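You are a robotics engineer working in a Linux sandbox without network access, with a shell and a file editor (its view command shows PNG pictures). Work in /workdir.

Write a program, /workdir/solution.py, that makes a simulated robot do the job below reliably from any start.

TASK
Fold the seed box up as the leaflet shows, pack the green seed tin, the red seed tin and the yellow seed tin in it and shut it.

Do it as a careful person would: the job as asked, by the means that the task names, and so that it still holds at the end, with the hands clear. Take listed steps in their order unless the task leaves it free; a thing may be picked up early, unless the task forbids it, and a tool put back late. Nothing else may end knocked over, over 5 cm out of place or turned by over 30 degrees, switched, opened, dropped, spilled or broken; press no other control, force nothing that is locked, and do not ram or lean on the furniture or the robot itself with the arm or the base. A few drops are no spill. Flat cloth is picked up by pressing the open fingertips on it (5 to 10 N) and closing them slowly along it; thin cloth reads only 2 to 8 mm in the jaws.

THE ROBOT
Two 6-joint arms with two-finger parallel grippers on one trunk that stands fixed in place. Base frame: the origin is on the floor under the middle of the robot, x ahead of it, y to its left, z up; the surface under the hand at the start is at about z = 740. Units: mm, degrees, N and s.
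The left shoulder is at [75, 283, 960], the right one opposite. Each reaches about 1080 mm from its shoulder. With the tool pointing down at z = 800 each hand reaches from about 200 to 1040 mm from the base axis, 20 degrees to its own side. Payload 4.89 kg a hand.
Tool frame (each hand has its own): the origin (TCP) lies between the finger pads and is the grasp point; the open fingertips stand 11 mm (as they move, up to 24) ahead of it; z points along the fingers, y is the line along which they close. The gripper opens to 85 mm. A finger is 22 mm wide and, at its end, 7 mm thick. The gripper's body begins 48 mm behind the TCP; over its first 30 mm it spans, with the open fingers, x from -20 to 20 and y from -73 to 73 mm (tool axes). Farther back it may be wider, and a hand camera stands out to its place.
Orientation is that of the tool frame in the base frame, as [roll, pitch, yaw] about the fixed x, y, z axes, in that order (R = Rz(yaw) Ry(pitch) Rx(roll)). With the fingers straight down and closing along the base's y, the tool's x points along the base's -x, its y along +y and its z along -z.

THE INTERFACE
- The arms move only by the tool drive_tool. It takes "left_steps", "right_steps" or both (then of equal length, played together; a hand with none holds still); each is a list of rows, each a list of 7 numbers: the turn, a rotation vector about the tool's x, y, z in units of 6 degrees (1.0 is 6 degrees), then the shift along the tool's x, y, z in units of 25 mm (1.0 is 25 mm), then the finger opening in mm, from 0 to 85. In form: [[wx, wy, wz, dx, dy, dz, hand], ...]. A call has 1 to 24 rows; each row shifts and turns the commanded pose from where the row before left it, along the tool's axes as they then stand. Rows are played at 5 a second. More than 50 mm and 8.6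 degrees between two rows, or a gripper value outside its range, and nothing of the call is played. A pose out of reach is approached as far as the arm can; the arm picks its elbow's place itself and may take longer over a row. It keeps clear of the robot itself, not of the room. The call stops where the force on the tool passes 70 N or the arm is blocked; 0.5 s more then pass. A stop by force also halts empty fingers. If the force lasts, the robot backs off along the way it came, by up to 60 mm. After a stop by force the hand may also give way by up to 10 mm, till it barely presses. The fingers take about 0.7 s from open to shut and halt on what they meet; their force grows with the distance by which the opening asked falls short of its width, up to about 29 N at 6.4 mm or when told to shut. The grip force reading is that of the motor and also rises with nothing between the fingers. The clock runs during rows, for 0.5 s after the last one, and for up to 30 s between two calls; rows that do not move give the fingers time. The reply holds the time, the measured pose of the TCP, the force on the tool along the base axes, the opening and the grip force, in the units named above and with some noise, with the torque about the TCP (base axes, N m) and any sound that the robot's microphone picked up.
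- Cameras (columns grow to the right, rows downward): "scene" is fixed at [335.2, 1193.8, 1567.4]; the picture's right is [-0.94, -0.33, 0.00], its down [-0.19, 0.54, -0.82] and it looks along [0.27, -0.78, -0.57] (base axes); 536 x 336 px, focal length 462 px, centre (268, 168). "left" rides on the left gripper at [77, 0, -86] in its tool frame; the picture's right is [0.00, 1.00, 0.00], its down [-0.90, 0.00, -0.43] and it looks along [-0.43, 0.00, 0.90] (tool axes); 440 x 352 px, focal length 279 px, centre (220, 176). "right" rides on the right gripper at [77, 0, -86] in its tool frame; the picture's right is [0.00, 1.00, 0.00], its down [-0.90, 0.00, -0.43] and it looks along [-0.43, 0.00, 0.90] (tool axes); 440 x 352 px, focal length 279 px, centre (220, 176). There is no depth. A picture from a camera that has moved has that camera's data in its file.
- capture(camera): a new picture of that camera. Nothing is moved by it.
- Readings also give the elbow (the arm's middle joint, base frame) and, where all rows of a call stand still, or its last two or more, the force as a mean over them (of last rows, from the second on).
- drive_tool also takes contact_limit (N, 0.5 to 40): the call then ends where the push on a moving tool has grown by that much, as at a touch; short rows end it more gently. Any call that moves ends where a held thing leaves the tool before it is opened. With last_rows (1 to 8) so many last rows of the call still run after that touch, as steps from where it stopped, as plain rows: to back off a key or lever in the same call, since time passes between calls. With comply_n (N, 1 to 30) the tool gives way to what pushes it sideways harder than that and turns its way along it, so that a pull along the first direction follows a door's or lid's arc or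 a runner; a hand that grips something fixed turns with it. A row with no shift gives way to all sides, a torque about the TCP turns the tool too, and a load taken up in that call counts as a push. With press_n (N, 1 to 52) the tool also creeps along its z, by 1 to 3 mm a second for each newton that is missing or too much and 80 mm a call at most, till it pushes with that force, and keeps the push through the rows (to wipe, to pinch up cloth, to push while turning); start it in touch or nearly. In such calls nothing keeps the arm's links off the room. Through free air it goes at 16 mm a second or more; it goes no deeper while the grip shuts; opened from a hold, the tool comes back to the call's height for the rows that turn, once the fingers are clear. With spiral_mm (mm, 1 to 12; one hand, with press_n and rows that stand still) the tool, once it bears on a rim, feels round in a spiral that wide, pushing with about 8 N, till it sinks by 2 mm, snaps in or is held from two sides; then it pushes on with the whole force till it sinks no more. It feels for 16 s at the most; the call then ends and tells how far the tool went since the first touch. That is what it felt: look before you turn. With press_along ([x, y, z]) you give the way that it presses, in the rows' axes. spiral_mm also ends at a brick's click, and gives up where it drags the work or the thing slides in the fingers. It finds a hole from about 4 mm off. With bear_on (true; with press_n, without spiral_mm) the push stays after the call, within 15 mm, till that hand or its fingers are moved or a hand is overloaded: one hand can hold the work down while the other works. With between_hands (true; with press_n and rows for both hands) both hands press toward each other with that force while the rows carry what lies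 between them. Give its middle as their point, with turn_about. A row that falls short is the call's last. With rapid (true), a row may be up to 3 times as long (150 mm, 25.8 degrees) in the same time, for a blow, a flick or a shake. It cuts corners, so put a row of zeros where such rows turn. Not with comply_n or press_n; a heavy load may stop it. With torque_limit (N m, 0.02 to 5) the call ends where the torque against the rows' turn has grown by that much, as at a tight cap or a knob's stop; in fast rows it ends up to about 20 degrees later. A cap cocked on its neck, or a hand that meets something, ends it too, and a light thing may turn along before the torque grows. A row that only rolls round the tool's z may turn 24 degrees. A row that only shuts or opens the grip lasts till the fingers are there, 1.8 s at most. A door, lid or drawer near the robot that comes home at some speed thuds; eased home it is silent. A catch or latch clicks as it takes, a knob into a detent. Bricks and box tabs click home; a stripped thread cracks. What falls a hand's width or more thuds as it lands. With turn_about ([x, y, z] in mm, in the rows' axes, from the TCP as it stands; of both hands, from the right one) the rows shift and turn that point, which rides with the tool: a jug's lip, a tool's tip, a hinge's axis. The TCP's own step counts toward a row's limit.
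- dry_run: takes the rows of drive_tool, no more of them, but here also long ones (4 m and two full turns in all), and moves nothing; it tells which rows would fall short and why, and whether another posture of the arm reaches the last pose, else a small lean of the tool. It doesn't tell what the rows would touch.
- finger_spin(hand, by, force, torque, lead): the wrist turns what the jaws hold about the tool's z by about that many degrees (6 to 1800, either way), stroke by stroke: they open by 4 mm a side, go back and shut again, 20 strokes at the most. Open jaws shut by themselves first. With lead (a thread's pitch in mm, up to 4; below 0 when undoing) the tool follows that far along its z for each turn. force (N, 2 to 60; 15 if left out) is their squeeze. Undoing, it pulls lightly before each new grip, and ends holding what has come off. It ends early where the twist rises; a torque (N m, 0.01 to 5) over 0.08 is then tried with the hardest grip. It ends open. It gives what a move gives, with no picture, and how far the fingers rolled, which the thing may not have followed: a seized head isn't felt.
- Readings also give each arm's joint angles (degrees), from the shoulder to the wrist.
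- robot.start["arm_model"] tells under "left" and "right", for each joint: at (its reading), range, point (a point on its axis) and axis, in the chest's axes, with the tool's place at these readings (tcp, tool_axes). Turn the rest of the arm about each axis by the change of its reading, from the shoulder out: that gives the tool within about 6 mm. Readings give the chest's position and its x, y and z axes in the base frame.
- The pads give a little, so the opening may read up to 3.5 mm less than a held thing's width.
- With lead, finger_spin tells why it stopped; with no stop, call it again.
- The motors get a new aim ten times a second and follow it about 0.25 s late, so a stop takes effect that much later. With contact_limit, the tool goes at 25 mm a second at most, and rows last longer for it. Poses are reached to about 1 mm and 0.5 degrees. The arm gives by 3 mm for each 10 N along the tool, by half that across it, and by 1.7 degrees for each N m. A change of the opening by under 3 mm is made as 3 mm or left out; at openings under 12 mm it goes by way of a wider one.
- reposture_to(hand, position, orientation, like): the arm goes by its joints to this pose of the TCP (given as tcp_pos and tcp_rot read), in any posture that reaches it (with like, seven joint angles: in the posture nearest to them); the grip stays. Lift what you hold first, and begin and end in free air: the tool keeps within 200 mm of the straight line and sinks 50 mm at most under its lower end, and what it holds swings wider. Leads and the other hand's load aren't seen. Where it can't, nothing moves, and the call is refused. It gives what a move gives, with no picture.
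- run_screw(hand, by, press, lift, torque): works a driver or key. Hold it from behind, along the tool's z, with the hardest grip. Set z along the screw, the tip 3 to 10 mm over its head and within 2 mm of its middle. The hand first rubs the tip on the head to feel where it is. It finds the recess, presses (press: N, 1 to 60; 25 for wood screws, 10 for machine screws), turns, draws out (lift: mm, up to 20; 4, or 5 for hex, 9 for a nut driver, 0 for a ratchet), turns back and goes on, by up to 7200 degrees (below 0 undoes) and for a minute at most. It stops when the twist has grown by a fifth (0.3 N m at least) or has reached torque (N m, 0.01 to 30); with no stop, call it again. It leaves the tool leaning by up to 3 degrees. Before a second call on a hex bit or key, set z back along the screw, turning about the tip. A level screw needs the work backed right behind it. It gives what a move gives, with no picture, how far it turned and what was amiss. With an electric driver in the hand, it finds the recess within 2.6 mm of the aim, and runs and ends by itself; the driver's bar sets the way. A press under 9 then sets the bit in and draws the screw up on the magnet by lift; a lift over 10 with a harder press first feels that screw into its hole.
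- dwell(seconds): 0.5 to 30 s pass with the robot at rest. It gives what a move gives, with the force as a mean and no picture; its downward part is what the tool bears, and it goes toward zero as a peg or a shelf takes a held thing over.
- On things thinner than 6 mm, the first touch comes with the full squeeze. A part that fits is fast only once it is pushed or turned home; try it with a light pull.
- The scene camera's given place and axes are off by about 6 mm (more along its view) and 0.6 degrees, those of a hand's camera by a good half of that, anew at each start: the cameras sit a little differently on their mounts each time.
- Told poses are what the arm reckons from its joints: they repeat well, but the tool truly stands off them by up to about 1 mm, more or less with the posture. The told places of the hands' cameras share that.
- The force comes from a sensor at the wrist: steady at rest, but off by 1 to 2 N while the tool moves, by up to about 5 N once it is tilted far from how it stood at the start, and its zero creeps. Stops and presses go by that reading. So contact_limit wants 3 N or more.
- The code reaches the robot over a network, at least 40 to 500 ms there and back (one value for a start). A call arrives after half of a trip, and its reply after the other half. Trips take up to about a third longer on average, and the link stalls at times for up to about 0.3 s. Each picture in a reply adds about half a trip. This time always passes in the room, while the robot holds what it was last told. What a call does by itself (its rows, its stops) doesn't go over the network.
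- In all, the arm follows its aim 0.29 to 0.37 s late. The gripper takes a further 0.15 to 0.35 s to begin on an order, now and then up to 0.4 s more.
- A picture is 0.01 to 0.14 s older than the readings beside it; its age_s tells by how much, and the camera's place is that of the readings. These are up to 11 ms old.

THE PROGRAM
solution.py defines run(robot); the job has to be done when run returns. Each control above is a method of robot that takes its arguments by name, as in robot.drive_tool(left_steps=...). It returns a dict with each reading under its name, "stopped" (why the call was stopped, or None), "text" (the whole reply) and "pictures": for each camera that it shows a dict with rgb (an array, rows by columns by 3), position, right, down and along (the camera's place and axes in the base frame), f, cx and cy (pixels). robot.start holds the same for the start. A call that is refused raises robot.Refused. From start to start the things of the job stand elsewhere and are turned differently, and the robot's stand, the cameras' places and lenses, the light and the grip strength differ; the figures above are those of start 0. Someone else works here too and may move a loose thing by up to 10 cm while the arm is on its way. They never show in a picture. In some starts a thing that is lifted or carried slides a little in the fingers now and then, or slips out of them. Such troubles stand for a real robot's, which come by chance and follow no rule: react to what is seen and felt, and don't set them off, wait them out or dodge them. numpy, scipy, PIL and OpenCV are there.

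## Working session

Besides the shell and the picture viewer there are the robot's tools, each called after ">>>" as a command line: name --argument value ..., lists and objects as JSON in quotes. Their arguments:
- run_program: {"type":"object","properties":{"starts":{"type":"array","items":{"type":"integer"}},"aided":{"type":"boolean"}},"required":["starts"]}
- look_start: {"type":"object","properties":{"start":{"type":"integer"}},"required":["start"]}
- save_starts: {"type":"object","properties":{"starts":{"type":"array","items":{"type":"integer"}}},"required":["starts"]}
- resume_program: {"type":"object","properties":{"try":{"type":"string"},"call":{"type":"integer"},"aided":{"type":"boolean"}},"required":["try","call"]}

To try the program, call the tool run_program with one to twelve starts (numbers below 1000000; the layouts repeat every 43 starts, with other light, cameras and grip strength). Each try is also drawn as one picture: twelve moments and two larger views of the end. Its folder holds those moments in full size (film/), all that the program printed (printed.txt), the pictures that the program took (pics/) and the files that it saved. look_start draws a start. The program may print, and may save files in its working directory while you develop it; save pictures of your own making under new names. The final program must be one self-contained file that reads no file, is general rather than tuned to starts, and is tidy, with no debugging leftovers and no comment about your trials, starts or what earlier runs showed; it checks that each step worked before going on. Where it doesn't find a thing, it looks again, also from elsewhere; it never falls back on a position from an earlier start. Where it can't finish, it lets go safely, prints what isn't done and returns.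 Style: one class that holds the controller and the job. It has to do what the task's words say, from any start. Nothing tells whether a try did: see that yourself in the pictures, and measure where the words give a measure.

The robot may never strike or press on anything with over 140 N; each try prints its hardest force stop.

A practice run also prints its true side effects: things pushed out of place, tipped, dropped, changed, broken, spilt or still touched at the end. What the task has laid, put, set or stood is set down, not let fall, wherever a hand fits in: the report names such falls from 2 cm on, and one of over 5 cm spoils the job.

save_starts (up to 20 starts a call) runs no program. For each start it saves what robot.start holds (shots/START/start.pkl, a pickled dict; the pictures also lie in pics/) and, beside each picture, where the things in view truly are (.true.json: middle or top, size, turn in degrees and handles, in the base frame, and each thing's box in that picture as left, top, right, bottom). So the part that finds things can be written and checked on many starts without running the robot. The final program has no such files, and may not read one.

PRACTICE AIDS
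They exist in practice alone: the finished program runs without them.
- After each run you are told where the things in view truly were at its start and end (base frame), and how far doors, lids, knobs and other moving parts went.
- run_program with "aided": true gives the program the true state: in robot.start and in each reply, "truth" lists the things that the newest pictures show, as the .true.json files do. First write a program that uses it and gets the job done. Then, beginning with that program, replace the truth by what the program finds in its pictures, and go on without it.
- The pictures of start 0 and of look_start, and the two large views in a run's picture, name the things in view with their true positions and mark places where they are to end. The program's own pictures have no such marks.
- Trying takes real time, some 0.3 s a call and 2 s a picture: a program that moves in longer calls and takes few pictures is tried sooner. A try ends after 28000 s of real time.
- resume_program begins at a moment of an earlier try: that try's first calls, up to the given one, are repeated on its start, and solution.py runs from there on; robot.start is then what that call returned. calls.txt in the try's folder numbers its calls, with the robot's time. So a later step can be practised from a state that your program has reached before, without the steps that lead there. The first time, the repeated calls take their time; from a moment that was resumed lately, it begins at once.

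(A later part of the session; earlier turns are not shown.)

```bash
cd /workdir; cat src/a_head.py src/b_ctrl.py
```

```text
"""Folds the seed box, packs the three seed tins into it and shuts it.

Box frame: origin under the middle of the box's floor, u away from the robot, v toward the lid,
z up from the bench. Units are mm, degrees, N and s.
"""
import re
from types import SimpleNamespace

import cv2
import numpy as np
from scipy.optimize import least_squares
from scipy.spatial.transform import Rotation


def vec(*values):
    return np.array(values, float)


def unit(v):
    return np.asarray(v, float) / np.linalg.norm(v)


def sin(angle):
    return np.sin(np.radians(angle))


def cos(angle):
    return np.cos(np.radians(angle))


def wrap(angle, period=360):
    return (angle + period / 2) % period - period / 2


def about(axis, angle):
    return Rotation.from_rotvec(np.radians(angle) * np.asarray(axis, float)).as_matrix()


def heading(angle):
    """Direction in the box's v-z plane, counted from v toward z."""
    return vec(0, cos(angle), sin(angle))


U, V, Z = np.eye(3)


def down(lean=0, yaw=0, tilt=0):
    """Tool pointing down, turned by yaw, its wrist leant toward -v by lean and toward -u by tilt."""
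    return about(U, lean) @ about(V, -tilt) @ about(Z, yaw) @ np.diag([-1.0, 1.0, -1.0])


def other(hand):
    return "left" if hand == "right" else "right"


def mirrored(half):
    return half + [(-u, v) for u, v in reversed(half)]


def blank_panels():
    """Name: (parent, a point of its crease, direction away from the crease, outline when flat)."""
    panels = {
        "floor": (None, (0, 0), (0, 0), mirrored([(96.5, -91.6), (96.5, 91.4)])),
        "front wall": ("floor", (0, -91.6), (0, -1), mirrored([(97, -91.6), (97, -142.5)])),
        "wall top": ("front wall", (0, -142.5), (0, -1), mirrored([(95, -142.5), (95, -149.5)])),
        "inner wall": ("wall top", (0, -149.5), (0, -1), mirrored(
            [(94.5, -149.5), (91.5, -199.3), (72, -199.3), (70, -202.5), (37, -202.5), (35, -199.3)])),
        "back wall": ("floor", (0, 91.4), (0, 1), mirrored([(97, 91.4), (97, 142.4)])),
        "lid": ("back wall", (0, 142.4), (0, 1), mirrored([(92, 142.4), (92, 315.6)])),
        "flap": ("lid", (0, 315.6), (0, 1), mirrored([(87.5, 315.6), (75, 358)])),
    }
    side = [(96.5, -88.3), (147.5, -88.3), (147.5, 88.3), (96.5, 88.3)]
    ear = [(99.5, 88.3), (146, 88.3), (146, 126), (136, 146.3), (99.5, 146.3)]
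    wing = [(92, 148), (107, 157), (120, 172), (132, 193), (132, 291), (92, 307)]
    for flank, su in FLANKS.items():
        panels[f"{flank} side"] = ("floor", (su * 96.5, 0), (su, 0), [(su * u, v) for u, v in side])
        panels[f"{flank} wing"] = ("lid", (su * 92, 230), (su, 0), [(su * u, v) for u, v in wing])
        for end, sv in (("front", -1), ("back", 1)):
            panels[f"{flank} {end} ear"] = (
                f"{flank} side", (su * 122, sv * 88.3), (0, sv), [(su * u, sv * v) for u, v in ear])
    return panels


HANDS = ("left", "right")
FLANKS = {"near": -1, "far": 1}
PANELS = blank_panels()
CARD = 3.0
CARD_WARMTH = 0.26
TIN = vec(84, 54, 19)
COLOURS = ("green", "red", "yellow")
SLOTS = {"green": (0, 46, 0), "red": (40, -30, 90), "yellow": (-40, -30, 90)}
BACK_CREASE = vec(0, 91.4, CARD / 2)
SETBACK = 112


class SeedBoxJob:
    """Controller for both arms, the vision that finds box and tins, and the job's steps."""

    class Failed(Exception):
        """A step could not be completed."""

    def __init__(self, robot):
        self.robot = robot
        self.now = robot.start
        chest = np.array(robot.start["chest position"], float)
        self.shoulders = {h: chest + robot.start["arm_model"][h]["point"][0] for h in HANDS}
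        self.aims = {h: (*self.measured(h), 85.0) for h in HANDS}
        self.pressing = {}
        self.mounts = {h: np.zeros(6) for h in HANDS}
        self.bench_colour = {}
        self.bench = 740.0
        self.bench_front = self.bench_end = None
        self.box = self.station = None
        self.folds = dict.fromkeys(PANELS, 0.0)
        self.tins = {}
        self.packed = {}

    # ---------------------------------------------------------------- readings and arm geometry

    def call(self, control, **arguments):
        reply = getattr(self.robot, control)(**arguments)
        self.now = {**self.now, **reply}
        return reply

    def measured(self, hand):
        turn = Rotation.from_euler("xyz", self.now[f"{hand}_tcp_rot"], degrees=True).as_matrix()
        return np.array(self.now[f"{hand}_tcp_pos"], float), turn

    def opening(self, hand):
        return self.now[f"{hand}_grip_width"]

    @staticmethod
    def finger_spread(opening):
        return 37 - (85.4 - opening) / 2

    def tip_length(self, opening):
        """How far the fingertips stand ahead of the TCP; their links swing them forward as they shut."""
        return np.sqrt(57.5 ** 2 - self.finger_spread(opening) ** 2) - 32.6

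    def arm_joints(self, hand, tcp, turn):
        """The arm's joints from the wrist inward, and how much further it could stretch."""
        side = 1 if hand == "left" else -1
        shoulder = self.shoulders[hand]
        wrist = tcp - 242 * turn[:, 2]
        dx, dy = (wrist - shoulder)[:2]
        azimuth = np.arctan2(dy, dx) + side * np.arcsin(min(1, 134 / np.hypot(dx, dy)))
        ahead, across = vec(np.cos(azimuth), np.sin(azimuth), 0), vec(-np.sin(azimuth), np.cos(azimuth), 0)
        knuckle = wrist - 100 * unit(np.cross(turn[:, 2], across))
        out, up = (knuckle - shoulder) @ ahead, knuckle[2] - shoulder[2]
        stretch = np.hypot(out, up)
        pitch = np.arctan2(up, out) + np.arccos(min(1, (425 ** 2 + stretch ** 2 - 392 ** 2) / (850 * stretch)))
        elbow = shoulder + 425 * (np.cos(pitch) * ahead + np.sin(pitch) * Z)
        return [wrist, knuckle, knuckle + side * 127 * across, elbow], 817 - stretch

    def spare_reach(self, hand, pose):
        return self.arm_joints(hand, *pose[:2])[1]

    def robot_balls(self, hand, with_arm):
        """Balls (x, y, z, radius) that cover a gripper and, if asked, its arm."""
        def rod(start, end, radius):
            count = int(np.linalg.norm(end - start) / (0.7 * radius)) + 2
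            return [np.append(point, radius) for point in np.linspace(start, end, count)]

        opening = self.opening(hand)
        tip, spread, swing = self.tip_length(opening), self.finger_spread(opening), 46 * (85 - opening) / 85
        balls = []
        for s in (1, -1):
            inner, outer = vec(0, s * (13.2 + spread), tip - 44.5), vec(0, s * (31.2 + spread), tip - 51)
            crank = vec(0, s * (30.6 + 31.7 * cos(swing - 7)), -83 + 31.7 * sin(swing - 7))
            for x in (-7 * U, 7 * U):
                pad = x + vec(0, s * (opening / 2 + 4), tip)
                balls += rod(pad - 4 * Z, pad - 37 * Z, 5) + rod(inner + x, outer + x, 8)
                balls += rod(outer + x, crank + x, 8) + rod(inner + 2 * x, vec(0, s * 13.2, -77) + 2 * x, 7)
            balls += rod(vec(0, s * (opening / 2 + 7), tip - 11), inner, 7)
        if with_arm:
            balls += rod(-95 * Z, -200 * Z, 42) + [vec(-38, 0, -96, 26), vec(83, 0, -98, 25), vec(55, 0, -115, 15)]
        tcp, turn = self.measured(hand)
        balls = [np.append(turn @ ball[:3] + tcp, ball[3]) for ball in balls]
        if with_arm:
            joints = [tcp - 200 * turn[:, 2]] + self.arm_joints(hand, tcp, turn)[0]
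            for start, end in zip(joints, joints[1:]):
                balls += rod(start, end, 52)
        return np.array(balls)

    # ---------------------------------------------------------------- moving

    def world(self, point):
        return vec(*self.box[:2], self.bench) + about(Z, self.box[2]) @ np.asarray(point, float)

    def local(self, point):
        return about(Z, -self.box[2]) @ (point - self.world((0, 0, 0)))

    def base_pose(self, point, turn, opening=0, touch=(0, 0), span=None):
        """Tool pose that puts the spot touch (tool x, y) of the fingertips, opened to span, on a point."""
        tip = vec(*touch, self.tip_length(opening if span is None else span))
        return point - turn @ tip, turn, opening

    def pose(self, point, turn, opening=0, touch=(0, 0), span=None):
        """Like base_pose, with point and turn given in the box frame."""
        return self.base_pose(self.world(point), about(Z, self.box[2]) @ turn, opening, touch, span)

    def fingertip(self, hand, touch=(0, 0)):
        tcp, turn = self.measured(hand)
        return self.local(tcp + turn @ vec(*touch, self.tip_length(self.opening(hand))))

    def shifted(self, hand, shift, opening=None):
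        tcp, turn, aimed = self.aims[hand]
        return tcp + shift, turn, aimed if opening is None else opening

    def anchor(self, hand):
        """Takes the measured pose for the commanded one, as holds in free air and after a stop."""
        self.aims[hand] = (*self.measured(hand), self.aims[hand][2])

    def interpolate(self, paths, step):
        """Splits the hands' paths into equally many poses, each within one row of the one before."""
        previous, poses = dict(self.aims), {hand: [] for hand in paths}
        for goals in zip(*paths.values()):
            turns = [Rotation.from_matrix(previous[h][1].T @ g[1]).as_rotvec(True) for h, g in zip(paths, goals)]
            count = int(np.ceil(max(1, *(np.linalg.norm(t) / 8 for t in turns), *(
                np.linalg.norm(g[0] - previous[h][0]) / step for h, g in zip(paths, goals))) - 1e-6))
            for hand, goal, turn in zip(paths, goals, turns):
                tcp, start, _ = previous[hand]
                poses[hand] += [(tcp + (goal[0] - tcp) * k / count, start @ about(turn, k / count), goal[2])
                                for k in range(1, count + 1)]
                previous[hand] = goal
        return poses

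    def rows(self, hand, poses):
        rows = []
        for tcp, turn, opening in poses:
            from_tcp, from_turn, _ = self.aims[hand]
            rows.append([*(Rotation.from_matrix(from_turn.T @ turn).as_rotvec(True) / 6).tolist(),
                         *(from_turn.T @ (tcp - from_tcp) / 25).tolist(), float(opening)])
            self.aims[hand] = (tcp, turn, opening)
        return rows

    def drive(self, paths, step=40, carrying=False, **options):
        """Plays the hands' paths together. Tells whether they ran out, not ended by a touch or a slip."""
        poses = self.interpolate(paths, step)
        while any(poses.values()):
            steps = {f"{hand}_steps": self.rows(hand, path[:24]) for hand, path in poses.items()}
            reply = self.call("drive_tool", **steps, **options)
            stop = reply["stopped"] or ""
            if not stop and "as far as the arm can" not in reply["text"]:
                poses = {hand: path[24:] for hand, path in poses.items()}
                continue
            row = re.search(r"stopped in row (\d+)", reply["text"])
            done = int(row.group(1)) if row else 1
            for hand, path in poses.items():
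                self.aims[hand] = (*self.measured(hand), path[min(done, len(path)) - 1][2])
            if "left the tool" in stop and not carrying:
                poses = self.interpolate({hand: path[done - 1:] for hand, path in poses.items()}, step)
            elif "left the tool" in stop or (stop and "contact_limit" in options):
                return False
            else:
                raise self.Failed(stop or "a pose was out of reach")
        return True

    def go(self, hand, *path, **options):
        return self.drive({hand: path}, **options)

    def travel(self, hand, goal, height=85):
        """Up to a safe height, across and down to a pose in free air."""
        def raised(pose):
            tip = pose[0] + pose[1][:, 2] * self.tip_length(pose[2])
            return pose[0] + Z * max(0, self.bench + height - tip[2]), *pose[1:]

        self.release(hand)
        path = []
        for pose in (raised(self.aims[hand]), raised(goal), goal):
            last = path[-1] if path else self.aims[hand]
            if np.linalg.norm(pose[0] - last[0]) > 1 or abs(pose[1] - last[1]).max() > 0.01 or pose[2] != last[2]:
                path.append(pose)
        if path:
            self.go(hand, *path, goal)
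            self.anchor(hand)

    def press(self, hand, path, force, direction, **options):
        """Follows a path while pushing along a direction of the base frame with that force."""
        along = self.aims[hand][1].T @ direction
        self.go(hand, *path, press_n=force, press_along=along.tolist(), **options)
        load = max(0, -direction @ self.now[f"{hand}_contact_force"])
        give = load * (0.28 + 0.25 * abs(direction[2]))
        creep = (self.measured(hand)[0] - self.aims[hand][0]) @ direction + give
        self.aims[hand] = self.shifted(hand, direction * creep)
        return load

    def downward(self, hand):
        """The way to press so that the arm, which gives outward as it gives upward, pushes straight down."""
        outward = unit((self.aims[hand][0] - self.shoulders[hand]) * (1, 1, 0))
        return -unit(Z + 0.2 * outward)

    def bear_down(self, hand, force, rows=6):
        """Presses down from just above a surface, and keeps pressing until the hand is released."""
        direction = self.downward(hand)
        load = self.press(hand, [self.shifted(hand, 2 * direction)] * rows, force, direction, bear_on=True)
        self.pressing[hand] = direction * (0.6 * force + 8)
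        return load > 0.6 * force

    def release(self, hand):
        if hand in self.pressing:
            back = -self.pressing.pop(hand)
            self.go(hand, self.shifted(hand, back), self.shifted(hand, back + 6 * Z), step=8)
            self.anchor(hand)
```

```bash
cd /workdir; cat src/c_vision.py
```

```text
    # ---------------------------------------------------------------- pictures

    def snap(self, hand):
        """A hand camera's picture as colours relative to the bench, with the robot masked out."""
        picture = self.call("capture", camera=hand)["pictures"][hand]
        logs = np.log(cv2.GaussianBlur(picture["rgb"].astype(np.float32), (0, 0), 0.8) + 4)
        red, green, blue = logs.transpose(2, 0, 1)
        view = SimpleNamespace(
            hand=hand, origin=np.array(picture["position"], float), f=picture["f"],
            axes=np.column_stack([picture[k] for k in ("right", "down", "along")]),
            centre=vec(picture["cx"], picture["cy"]) - 0.5,
            warm=red - blue, tint=green - (red + blue) / 2, light=logs.mean(axis=2))
        covered = np.zeros(red.shape, np.uint8)
        for name in HANDS:
            balls = self.robot_balls(name, with_arm=name != hand)
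            pixels, depths = self.project(view, balls[:, :3])
            for pixel, depth, radius in zip(pixels, depths, balls[:, 3]):
                if depth > radius + 10:
                    size = view.f * (radius + (2 if name == hand else 6)) / np.sqrt(depth ** 2 - radius ** 2)
                    cv2.circle(covered, tuple(int(c) for c in pixel), int(size) + 1, 1, -1)
        dark = view.light < np.percentile(view.light, 80) - 1.1
        view.clear = (covered == 0) & (cv2.dilate(dark.astype(np.uint8), np.ones((3, 3))) == 0)
        if hand not in self.bench_colour:
            self.bench_colour[hand] = self.palest_colour(view)
        view.warm -= self.bench_colour[hand][0]
        view.tint -= self.bench_colour[hand][1]
        view.clear_card = view.clear & (abs(view.tint - 0.15 * np.maximum(view.warm, 0)) < 0.12)
        return view

    @staticmethod
    def palest_colour(view):
        """The bench's colour: the strongest of the colours that are cooler than card and straw."""
        warm, tint = view.warm[view.clear], view.tint[view.clear]
        levels = np.percentile(warm, 8) + np.arange(-0.02, 0.15, 0.01)
        level = max(levels, key=lambda x: np.count_nonzero(abs(warm - x) < 0.03))
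        near = abs(warm - level) < 0.05
        return float(np.median(warm[near])), float(np.median(tint[near]))

    def camera(self, view, mount=None):
        mount = self.mounts[view.hand] if mount is None else mount
        return view.origin + view.axes @ mount[:3], view.axes @ about(mount[3:], 1)

    def project(self, view, points, mount=None):
        origin, axes = self.camera(view, mount)
        local = (points - origin) @ axes
        return view.centre + view.f * local[..., :2] / np.maximum(local[..., 2:], 1), local[..., 2]

    def unproject(self, view, pixels, height):
        origin, axes = self.camera(view)
        rays = np.concatenate([(pixels - view.centre) / view.f, np.ones_like(pixels[..., :1])], -1) @ axes.T
        return origin + rays * (self.bench + height - origin[2]) / np.minimum(rays[..., 2:], -0.05)

    @staticmethod
    def sample(picture, pixels):
        pixels = pixels.astype(np.float32)
        return cv2.remap(picture.astype(np.float32), pixels[..., 0], pixels[..., 1], cv2.INTER_LINEAR)

    @staticmethod
    def cardness(view):
        """1 where the picture shows card, -1 where it shows the bench, 0 where it doesn't tell."""
        return np.clip(3 * (2 * view.warm / CARD_WARMTH - 1), -1, 1) * view.clear_card

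    def plan_view(self, view, picture, corner, shape, cell):
        """A picture laid flat on the bench: rows run along the base's x, columns along its y."""
        rows, columns = np.indices(shape)
        points = np.dstack([corner[0] + cell * rows, corner[1] + cell * columns, np.full(shape, self.bench)])
        return self.sample(picture, self.project(view, points)[0])

    def on_bench(self, points, margin):
        return (points[..., 0] > self.bench_front + margin) & (points[..., 1] > self.bench_end + margin)

    def find_bench(self, views):
        """Finds the bench's front edge and its right-hand end, where its grey gives way to the ground."""
        corner, shape, cell = (330, -760), (300, 680), 2
        plans = [self.plan_view(v, -self.cardness(v), corner, shape, cell) for v in views]
        grey = np.clip(sum(plans), -1, 1).astype(np.float32)
        rise = cv2.blur(grey, (1, 7))
        rise = np.minimum(rise[8:], -rise[:-8]).clip(0).sum(axis=1)
        front = int(np.argmax(rise)) + 4
        behind = cv2.blur(grey[front + 5:front + 130, :300], (7, 1))
        ends = np.minimum(behind[:, 8:], -behind[:, :-8]).clip(0).sum(axis=0)
        if rise.max() < 60 or ends.max() < 30:
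            return False
        self.bench_front = corner[0] + cell * front
        self.bench_end = corner[1] + cell * (int(np.argmax(ends)) + 4)
        return True

    # ---------------------------------------------------------------- finding the box

    def place_panels(self, box, folds):
        """Each panel's turn and shift from its flat outline into the base frame."""
        placed = {"floor": (about(Z, box[2]), vec(box[0], box[1], self.bench))}
        for name, (parent, crease, outward, _) in PANELS.items():
            if parent:
                turn, shift = placed[parent]
                pivot = vec(*crease, CARD / 2)
                fold = about((outward[1], -outward[0], 0), folds[name])
                placed[name] = (turn @ fold, turn @ (pivot - fold @ pivot) + shift)
        return placed

    def silhouette(self, placed, to_pixels, shape):
        mask = np.zeros(shape, np.uint8)
        for name, (turn, shift) in placed.items():
            corners = np.array([(u, v, z) for u, v in PANELS[name][3] for z in (0, CARD)]) @ turn.T + shift
            hull = cv2.convexHull(np.round(to_pixels(corners).clip(-3000, 3000) * 8).astype(np.int32))
            cv2.fillConvexPoly(mask, hull, 1, shift=3)
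        return mask

    def seen_outline(self, view, placed):
        return self.silhouette(placed, lambda points: self.project(view, points)[0], view.warm.shape)

    def search_box(self, views, turns, reach):
        """Coarse pose of the box: its outline is slid and turned over the pictures laid flat."""
        cell, half = 4, 105
        span = half + int(reach / cell)
        corner = self.box[:2] - cell * span
        rows, columns = np.indices((2 * span + 1,) * 2)
        inside = self.on_bench(np.dstack([corner[0] + cell * rows, corner[1] + cell * columns]), 4)
        plans = [self.plan_view(v, self.cardness(v), corner, inside.shape, cell) * inside for v in views]
        best = (-np.inf, self.box)
        for turn in turns:
            placed = self.place_panels(self.box + turn * Z, self.folds)
            score = 0
            for view, plan in zip(views, plans):
                def flat(points):
                    cast = self.unproject(view, self.project(view, points)[0], 0)
                    cast = np.where(points[:, 2:] < self.bench + 2 * CARD, points, cast)
                    return ((cast[:, :2] - self.box[:2]) / cell + half)[:, ::-1]
                mask = self.silhouette(placed, flat, (2 * half + 1,) * 2)
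                pattern = 2.0 * mask - cv2.dilate(mask, np.ones((13, 13)))
                score = score + cv2.matchTemplate(plan, pattern.astype(np.float32), cv2.TM_CCORR)
            if score.max() > best[0]:
                spot = np.unravel_index(score.argmax(), score.shape)
                best = (score.max(), vec(*(corner + cell * (np.array(spot) + half)), self.box[2] + turn))
        return best[1]

    def trace_edges(self, view, placed, reach):
        """Looks across the model's outline, up to reach pixels, for the step from card to bench."""
        mask = self.seen_outline(view, placed)
        names, spots, pixels, normals = [], [], [], []
        for name, (turn, shift) in placed.items():
            outline = np.array([(u, v, 0) for u, v in PANELS[name][3]], float)
            for start, end in zip(outline, np.roll(outline, -1, axis=0)):
                count = int(np.linalg.norm(end - start) / 5)
                if count < 3:
                    continue
                line = np.linspace(start, end, count + 1)[1:-1]
                faces = np.stack([line, line + CARD * Z])
                seen = self.project(view, faces @ turn.T + shift)[0]
                run = seen[0, -1] - seen[0, 0]
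                if np.linalg.norm(run) < count - 2:
                    continue
                for normal in (unit((run[1], -run[0])), unit((-run[1], run[0]))):
                    outer = int((seen[1] - seen[0]).mean(axis=0) @ normal > 0)
                    names += [name] * len(line)
                    spots.append(faces[outer])
                    pixels.append(seen[outer])
                    normals.append(np.tile(normal, (len(line), 1)))
        names, spots, pixels, normals = np.array(names), np.vstack(spots), np.vstack(pixels), np.vstack(normals)
        probes = pixels[:, None] + normals[:, None] * vec(-4, 0, 2.5, 4, 7)[:, None]
        keep = (self.sample(mask, probes[:, 2:]).max(axis=1) < 0.3)
        keep &= self.sample(view.clear_card, probes).min(axis=1) > 0.99
        keep &= self.on_bench(self.unproject(view, probes[:, -1], 0), 4)
        if not keep.any():
            return None
        names, spots, pixels, normals = names[keep], spots[keep], pixels[keep], normals[keep]
        offsets = np.arange(-reach - 4, reach + 4.1, 0.5)
        rays = pixels[:, None] + normals[:, None] * offsets[:, None]
        warm = self.sample(view.warm, rays)
        blocked = 1 - self.sample(view.clear_card, rays)
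        level = cv2.blur(warm, (5, 1))
        inner, outer = level[:, 2:-14], level[:, 14:-2]
        slope = warm[:, 6:-10] - warm[:, 10:-6]
        valid = (inner - outer > 0.12) & (outer < 0.7 * CARD_WARMTH) & (cv2.blur(blocked, (17, 1))[:, 8:-8] < 0.01)
        score = np.where(valid, slope * (1 - 0.3 * abs(offsets[8:-8]) / reach), 0)
        peak = score.argmax(axis=1)[:, None]
        window = peak + 8 + np.arange(-4, 5)
        weight = np.take_along_axis(-np.gradient(warm, axis=1), window, axis=1).clip(1e-4) ** 2
        offset = (weight * offsets[window]).sum(axis=1) / weight.sum(axis=1)
        found = score.max(axis=1) > 0.04
        return SimpleNamespace(view=view, tried=len(found), names=names[found], spots=spots[found],
                               normals=normals[found], pixels=(pixels + normals * offset[:, None])[found])

    def fit_box(self, views, box, hinges=(), mounts=(), reaches=(12, 6, 3)):
        """Fits the box's pose, the named hinges and the named cameras' mounts to the outline seen."""
        first = np.concatenate([box, [self.folds[h] for h in hinges]] + [np.zeros(6)] * len(mounts))
        spread = np.concatenate([[20, 20, 6], [6] * len(hinges)] + [[1.5] * 3 + [0.15] * 3] * len(mounts))

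        def unpack(x):
            folds = {**self.folds, **dict(zip(hinges, x[3:]))}
            return folds, {**self.mounts, **dict(zip(mounts, x[3 + len(hinges):].reshape(-1, 6)))}

        def misses(x, traces):
            folds, cameras = unpack(x)
            placed = self.place_panels(x[:3], folds)
            result = []
            for trace in traces:
                points = np.empty_like(trace.spots)
                for name, (turn, shift) in placed.items():
                    part = trace.names == name
                    points[part] = trace.spots[part] @ turn.T + shift
                pixels = self.project(trace.view, points, cameras[trace.view.hand])[0]
                result.append(((pixels - trace.pixels) * trace.normals).sum(axis=1))
            return np.concatenate(result + [0.3 * (x - first) / spread])

        x = first
        for reach in reaches:
            placed = self.place_panels(x[:3], unpack(x)[0])
            traces = [t for t in (self.trace_edges(v, placed, reach) for v in views) if t]
            x = least_squares(misses, x, args=(traces,), loss="cauchy", f_scale=reach / 4,
                              x_scale=spread, max_nfev=15).x
        matched = int(np.count_nonzero(abs(misses(x, traces)[:-len(x)]) < 1.5))
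        share = matched / max(1, sum(t.tried for t in traces))
        folds, cameras = unpack(x)
        return SimpleNamespace(box=x[:3], folds=folds, mounts=cameras, matched=matched, share=share,
                               good=matched >= 35 and share > 0.6)

    def likeliest(self, view, options):
        """The folds among options that explain the picture best; on a tie, the earliest."""
        rows, columns = np.indices(view.warm.shape)
        ground = self.unproject(view, np.dstack([columns, rows]).astype(float), 0)
        evidence = self.cardness(view) * self.on_bench(ground, 4)
        scores = np.array([(evidence * self.seen_outline(view, self.place_panels(
            self.box, {**self.folds, **option}))).sum() for option in options])
        return options[int(np.argmax(scores > scores.max() - 120))]

    # ---------------------------------------------------------------- finding the tins

    def find_tin(self, view, colour, base=0.0):
        """Middle and turn of the tin of that colour; whole tells that all of its top was seen."""
        warm, tint = view.warm, view.tint
        paint = {"green": (tint > 0.2) & (warm < 0.15),
                 "red": (tint < -0.15) & (warm > 0.3),
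                 "yellow": (tint > 0.19) & (warm > 0.6) & (view.light > np.median(view.light) - 0.45)}[colour]
        paint &= view.light > np.percentile(view.light, 80) - 1.5
        paint = cv2.morphologyEx(paint.astype(np.uint8), cv2.MORPH_OPEN, np.ones((3, 3)))
        count, labels = cv2.connectedComponents(cv2.dilate(paint, np.ones((7, 7))))
        best = None
        for label in range(1, count):
            pixels = np.argwhere((labels == label) & (paint > 0))[:, ::-1].astype(np.float32)
            if len(pixels) < 40:
                continue
            hull = cv2.convexHull(pixels)[:, 0].astype(float)
            flat = self.unproject(view, hull, base + TIN[2] - 3)[:, :2].astype(np.float32)
            middle, sides, turn = cv2.minAreaRect(flat)
            length, width = max(sides), min(sides)
            error = abs(length - TIN[0]) + abs(width - TIN[1])
            if not self.on_bench(np.array(middle), 0) or length > 115 or width > 80 or length < 35:
                continue
            if best is None or error < best.error:
                best = SimpleNamespace(colour=colour, at=np.array(middle), error=error, size=(length, width),
                                       turn=wrap(turn + 90 * (sides[1] > sides[0]), 180),
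                                       whole=abs(length - TIN[0]) < 7 and abs(width - TIN[1]) < 8)
        return best
```

```bash
cd /workdir; sed -n 1,320p src/d_job.py
```

```text
    def note_tins(self, view):
        """Updates the tins on the bench that this picture shows in full, or shows for the first time."""
        for colour in COLOURS:
            tin = None if colour in self.packed else self.find_tin(view, colour)
            if tin and (tin.whole or colour not in self.tins):
                self.tins[colour] = tin

    def locate(self, views, turns=range(-32, 33, 4), reach=130):
        """Updates the box's pose from pictures; tells whether they showed it well enough."""
        fits = [self.fit_box(views, start) for start in (self.box, self.search_box(views, turns, reach))]
        fit = fits[1] if fits[1].matched > 1.05 * fits[0].matched else fits[0]
        if fit.good:
            self.box = fit.box
        return fit.good

    def lookout(self, hand, v, height=175, u=0):
        """A pose over the box's middle line, with the camera looking along it from that hand's end."""
        return self.pose((u, v, height), down(yaw=90 if hand == "right" else -90))

    def look(self, hand, v):
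        """Finds the box anew from a lookout, else from higher up and further out. Returns the picture."""
        outward = 1 if hand == "left" else -1
        for further, height, u in ((0, 175, 0), (40, 240, -20), (80, 290, -50)):
            self.travel(hand, self.lookout(hand, v + outward * further, height, u))
            view = self.snap(hand)
            self.note_tins(view)
            if self.locate([view]):
                return view
        raise self.Failed("the box can't be made out")

    def measure(self, view, hinge, expected):
        """Reads a hinge's angle from the box's outline; where that doesn't tell, it is taken as expected."""
        angles = sorted(range(0, 121, 15), key=lambda angle: abs(angle - expected))
        self.folds.update(self.likeliest(view, [{hinge: angle} for angle in [expected] + angles]))
        fit = self.fit_box([view], self.box, [hinge], reaches=(8, 4, 3))
        if fit.good:
            self.box, self.folds = fit.box, fit.folds
        return self.folds[hinge]

    # ---------------------------------------------------------------- setting the work out

    def survey(self):
        """Finds the bench, the blank and the tins from above, and picks the place to work at."""
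        for x, y, z in ((540, 250, 1100), (620, 330, 1120), (500, 170, 1060)):
            self.drive({hand: [(vec(x, side * y, z), down(), 85)] * 2 for hand, side in zip(HANDS, (1, -1))})
            views = [self.snap(hand) for hand in HANDS]
            if not self.find_bench(views):
                continue
            for view in views:
                self.note_tins(view)
            self.box = vec(self.bench_front + 190, 150, 0)
            self.box = self.search_box(views, range(-180, 180, 4), 300)
            if self.locate(views[:1], range(-4, 5, 2), 20) and len(self.tins) == len(COLOURS):
                break
        else:
            raise self.Failed("the bench, the blank or a tin was not found")
        x = self.bench_front + SETBACK
        y = next(y for y in range(260, -200, -5) if self.spare_reach(
            "right", self.base_pose(vec(x, y + 46, self.bench + 70), down())) > 24)
        self.station = vec(x, y, 0)

    def off_station(self, slack):
        return bool((abs(self.box - self.station) > slack * vec(5, 10, 1.5)).any())

    def bring_box(self, slack=1.0):
        """Slides the box to the work place under two fingertips."""
        for _ in range(5):
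            if not self.off_station(slack):
                return
            self.clear_tins()
            self.travel("right", self.base_pose(vec(self.station[0], -230, self.bench + 200), down()))
            self.travel("left", self.pose((0, 0, 110), down(), 70))
            if not self.locate([self.snap("left")]):
                self.look("left", 170)
                continue
            self.travel("left", self.pose((0, 0, 62), down(), 70))
            if self.land("left", self.pose((0, 0, 7), down(), 70), 15):
                self.box = vec(*self.station[:2], self.box[2] - np.clip(wrap(self.box[2]), -60, 60))
                goal = self.pose((0, 0, 0), down(), 70)
                lag = self.aims["left"][0] - self.measured("left")[0]
                goal = (vec(*(goal[0] + lag)[:2], self.aims["left"][0][2]), *goal[1:])
                self.press("left", [goal] * 3, 15, -Z, step=15)
            self.look("left", 170)
        raise self.Failed("the box could not be slid within reach of both hands")

    def calibrate(self):
        """Finds how each camera sits on its mount, from three views of the flat blank."""
        tours = {"left": [((0, 10, 130), down(-15, 70)), ((-30, 150, 280), down()), ((0, 300, 175), down(yaw=-90))],
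                 "right": [((-20, 20, 130), down(20, -70)), ((-50, -40, 260), down()), ((0, -110, 175), down(yaw=90))]}
        for _ in range(3):
            views = []
            for hand in reversed(HANDS):
                self.travel(other(hand), self.lookout(other(hand), 360 if hand == "right" else -200))
                for point, turn in tours[hand]:
                    self.travel(hand, self.pose(point, turn, 85))
                    views.append(self.snap(hand))
            fit = self.fit_box(views, self.box, mounts=HANDS, reaches=(16, 10, 6, 3, 3))
            if fit.share > 0.8:
                self.box, self.mounts = fit.box, fit.mounts
                return
            self.look("left", 170)
            self.bring_box()
        raise self.Failed("the cameras' views of the blank don't agree")

    def set_out(self):
        self.bring_box()
        self.calibrate()

    # ---------------------------------------------------------------- sliding tins

    @staticmethod
    def gap(one, two):
        """Clear distance between rectangles (middle, turn, half sizes); the first may have many middles."""
        gaps = []
        for angle in (one[1], one[1] + 90, two[1], two[1] + 90):
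            extent = sum(r[2][0] * abs(cos(angle - r[1])) + r[2][1] * abs(sin(angle - r[1])) for r in (one, two))
            gaps.append(abs((one[0] - two[0]) @ vec(cos(angle), sin(angle))) - extent)
        return np.max(gaps, axis=0)

    @staticmethod
    def patch(box, v, half):
        return box[:2] + v * vec(-sin(box[2]), cos(box[2])), box[2], half

    def footprint(self, box):
        if self.folds["inner wall"] > 80:
            return self.patch(box, 130, (100, 225))
        return self.patch(box, 77, (148, 280))

    def work_area(self):
        """What has to be free of tins: the blank's way to the work place and the fingers' room there."""
        way = [self.footprint(self.box + share * (self.station - self.box)) for share in (0.25, 0.5, 0.75, 1)]
        return way + [self.patch(self.station, -220, (25, 25)), self.patch(self.station, -45, (185, 95))]

    def neighbours(self, tin):
        return [(t.at, t.turn, TIN[:2] / 2) for t in self.tins.values() if t.colour != tin.colour]

    def graspable(self, tin, spots):
        """Whether the tin, lying at these spots, is in reach and leaves room for the open fingers."""
        near = np.linalg.norm(spots - self.shoulders["right"][:2], axis=-1) < 895
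        near &= spots[..., 0] < self.bench_front + 290
        for thing in self.neighbours(tin):
            near &= self.gap((spots, tin.turn, (13, 50)), thing) > 2
        return near & (self.gap((spots, tin.turn, (30, 60)), self.footprint(self.box)) > 10)

    def free_spot(self, tin, keep_off, to_grasp):
        """The nearest fit spot that the tin can be slid to in a straight line, with that spot's cost."""
        spots = np.mgrid[self.bench_front + 55:self.bench_front + 450:12, self.bench_end + 55:150:12].reshape(2, -1).T
        spots = spots[(spots[:, 0] < self.bench_front + 270) | (spots <= tin.at + 1).all(axis=1)]
        way = tin.at + (spots - tin.at) * np.linspace(0, 1, 12)[:, None, None]
        cost = np.linalg.norm(spots - tin.at, axis=1) + (1000 if to_grasp else 40) * ~self.graspable(tin, spots)
        for thing in self.neighbours(tin) + [self.footprint(self.box)]:
            gaps = self.gap((way, tin.turn, TIN[:2] / 2), thing)
            cost += 30 * (np.minimum(gaps[0], 10) - gaps.min(axis=0)).clip(0) + 6 * (30 - gaps[-1]).clip(0)
        for thing in keep_off:
            cost += 60 * (22 - self.gap((spots, tin.turn, TIN[:2] / 2), thing)).clip(0)
        return spots[cost.argmin()], cost.min()

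    def reach_over(self, spot, height):
        """The shut right hand over a spot, tilted to reach far and to stay clear of what stands behind."""
        dx, dy = spot - self.shoulders["right"][:2]
        far = max((np.hypot(dx, dy) - 800) / 4.5, (spot[0] - self.bench_front - 200) / 5)
        turn = about(Z, min(25, np.degrees(np.arctan2(dy, dx)))) @ down(tilt=np.clip(far, 0, 45))
        return self.base_pose(vec(*spot, self.bench + TIN[2]) - turn[:, 2] * height, turn)

    def search_tin(self, colour):
        """Looks over the bench for a tin that is not where it was."""
        for x, y in ((60, -180), (130, -60), (30, -300), (160, -260), (60, 40)):
            self.travel("right", self.base_pose(vec(self.bench_front + x, y, self.bench + 290), down(tilt=10), 85))
            tin = self.find_tin(self.snap("right"), colour)
            if tin:
                self.tins[colour] = tin
                return
        raise self.Failed(f"the {colour} tin was not found")

    def look_at_tin(self, colour, viewpoint):
        """Looks at a tin from close by. Returns it if it lies in full view about where it was thought to."""
        known = self.tins[colour]
        self.travel("right", (*viewpoint[:2], 85))
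        view = self.snap("right")
        self.note_tins(view)
        tin = self.find_tin(view, colour)
        if tin is None:
            self.search_tin(colour)
            return None
        self.tins[colour] = tin
        return tin if tin.whole and np.linalg.norm(tin.at - known.at) < 40 else None

    def slide_tin(self, colour, keep_off=(), to_grasp=False):
        tin = self.look_at_tin(colour, self.reach_over(self.tins[colour].at, 90))
        if tin is None:
            return
        spot = self.free_spot(tin, keep_off, to_grasp)[0]
        self.travel("right", self.reach_over(tin.at, 30), height=0)
        if self.land("right", self.reach_over(tin.at, 5), 8):
            self.press("right", [self.shifted("right", vec(*(spot - tin.at), 0))] * 3, 8, -Z, step=12)
            tin.at = spot
        self.look_at_tin(colour, self.reach_over(tin.at, 90))

    def clear_tins(self):
        """Slides away the tins that lie in the work area, the one with the easiest way first."""
        for _ in range(9):
            area = self.work_area()
            in_way = [t for t in self.tins.values() if min(self.gap((t.at, t.turn, TIN[:2] / 2), a) for a in area) < 5]
            if not in_way:
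                return
            self.slide_tin(min(in_way, key=lambda t: self.free_spot(t, area, False)[1]).colour, area)
        raise self.Failed("a tin stays in the way")

    # ---------------------------------------------------------------- holding the box

    def land(self, hand, above, force):
        """Lowers a hand gently to a pose just above a surface and bears down. Tells whether it was there."""
        if not self.go(hand, above, step=8, contact_limit=6):
            if self.measured(hand)[0][2] > above[0][2] + 5:
                return False
        return self.bear_down(hand, force) and self.measured(hand)[0][2] > above[0][2] - 14

    def pin(self, hand, spot, lean, force, look_from, touch=(0, 0)):
        """Pins the box to the bench with one hand and has the other see where it then lies."""
        worker = other(hand)
        for _ in range(4):
            self.bring_box(3)
            self.travel(worker, self.lookout(worker, look_from))
            self.travel(hand, self.pose(spot + 60 * Z, down(lean), touch=touch))
            before = self.box
            landed = self.land(hand, self.pose(spot + 5 * Z, down(lean), touch=touch), force)
            self.look(worker, look_from)
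            if landed and np.linalg.norm(self.box[:2] - before[:2]) < 12:
                return
            self.travel(hand, self.pose(spot + 90 * Z, down(lean)))
        raise self.Failed("the box could not be held down")

    def repeat(self, what, action, *arguments, tries=3):
        """Runs an action, which tells whether it worked, until it does."""
        if not any(action(*arguments) for _ in range(tries)):
            raise self.Failed(what)

    # ---------------------------------------------------------------- folding

    def catch_edge(self, hand, edge, outward, turn, touch, force):
        """Sets a fingertip down beside a flat panel and pushes on its edge. Tells whether it met it."""
        self.travel(hand, self.pose(edge + 10 * outward + 10 * Z, turn, touch=touch))
        self.go(hand, self.pose(edge + 8 * outward - Z, turn, touch=touch), step=6)
        inward = about(Z, self.box[2]) @ -outward
        load = self.press(hand, [self.pose(edge - Z, turn, touch=touch)] * 8, force, inward)
        if load > 0.5 * force and abs((self.fingertip(hand, touch) - edge) @ outward) < 12:
            return True
        self.go(hand, self.shifted(hand, -15 * inward), self.shifted(hand, 20 * Z - 15 * inward))
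        return False

    def swing(self, hand, name, along, length, radius, peak, turn):
        """Lifts a panel by the friction on its edge and swings it about its crease to the peak angle.

        Returns the poses on that arc by angle, or None if the edge was missed."""
        _, crease, outward, _ = PANELS[name]
        outward = vec(*outward, 0)
        pivot = vec(*crease, 0) * abs(outward) + along * abs(np.cross(outward, Z))
        touch = (-11 * np.sign(turn[:, 0] @ outward), -5 * np.sign(np.round(turn[2, 1], 1)))

        def arc(angle, beyond=0):
            face = outward * (radius * cos(angle) + 1.5 * sin(angle)) + Z * (radius * sin(angle) - 1.5 * cos(angle))
            return self.pose(pivot + 1.5 * Z + face + beyond * outward, turn, touch=touch)

        if self.folds[name] < 15:
            if not self.catch_edge(hand, pivot + length * outward, outward, turn, touch, 20):
                return None
            out = about(Z, self.box[2]) @ outward
            rise = [self.shifted(hand, length * (out * (cos(a) - 1) + Z * sin(a))) for a in np.linspace(3, 39, 13)]
            self.press(hand, rise, 20, -out * cos(12) - Z * sin(12))
        else:
            self.travel(hand, arc(8, 25))
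            self.go(hand, *(arc(a) for a in (8, 25, 40)), step=8)
        self.go(hand, *(arc(a) for a in np.linspace(58, peak, int(peak / 13))))
        self.go(hand, self.shifted(hand, arc(peak)[0] - self.measured(hand)[0]))
        return arc

    def back_off(self, hand, arc, peak, rest):
        self.release(hand)
        self.go(hand, *(arc(a) for a in np.linspace(peak, rest - 15, 5)[1:]), arc(rest - 15, 15))

    def fold_side(self, flank):
        name = f"{flank} side"
        arc = self.swing("left", name, 25, 51, 38, 150, down(-20))
        if arc:
            self.back_off("left", arc, 150, 80)
            self.folds[name] = 80
        return self.measure(self.look("left", 170), name, self.folds[name]) > 65

    def fold_sides(self):
        self.pin("right", vec(0, -25, CARD), 30, 45, 170)
        for flank in FLANKS:
            self.repeat(f"the {flank} side doesn't stay up", self.fold_side, flank)

    def fold_back_ear(self, flank):
        """Sweeps a back ear inward and pinches it flat on its side, so that it stays clear of the back wall."""
        su, turn = FLANKS[flank], down(-20, -90)

        def sweep(angle, opening=0):
            point = vec(su * (98 - 40 * sin(angle)), 88.3 + 40 * cos(angle), 10)
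            return self.pose(point + su * U * (opening / 2 + 3) * (opening > 0), turn, opening)

        def astride(opening, outer):
            return self.pose((su * (outer - opening / 2), 55, 10), turn, opening)

        self.travel("left", sweep(-40))
        self.go("left", *(sweep(a) for a in np.linspace(-25, 60, 7)))
        self.go("left", *(sweep(60, w) for w in (20, 35, 50, 65, 65)), *(sweep(a, 65) for a in np.linspace(70, 135, 7)))
        self.go("left", *(astride(w, 101) for w in (40, 30, 20, 12)), *[astride(0, 94)] * 4)
        pinched = 7 < self.opening("left") < 14
        self.go("left", *(astride(w, 104) for w in (25, 40, 40)), self.pose((su * 84, 75, 70), turn, 40))
        if pinched:
            self.folds[f"{flank} back ear"] = 95
        return pinched

    def fold_front_ear(self, flank):
        """Sweeps a front ear inward so far that it springs back to a little short of square."""
        su, name, turn = FLANKS[flank], f"{flank} front ear", down(20, tilt=10 * (flank == "far"))

        def sweep(angle):
```

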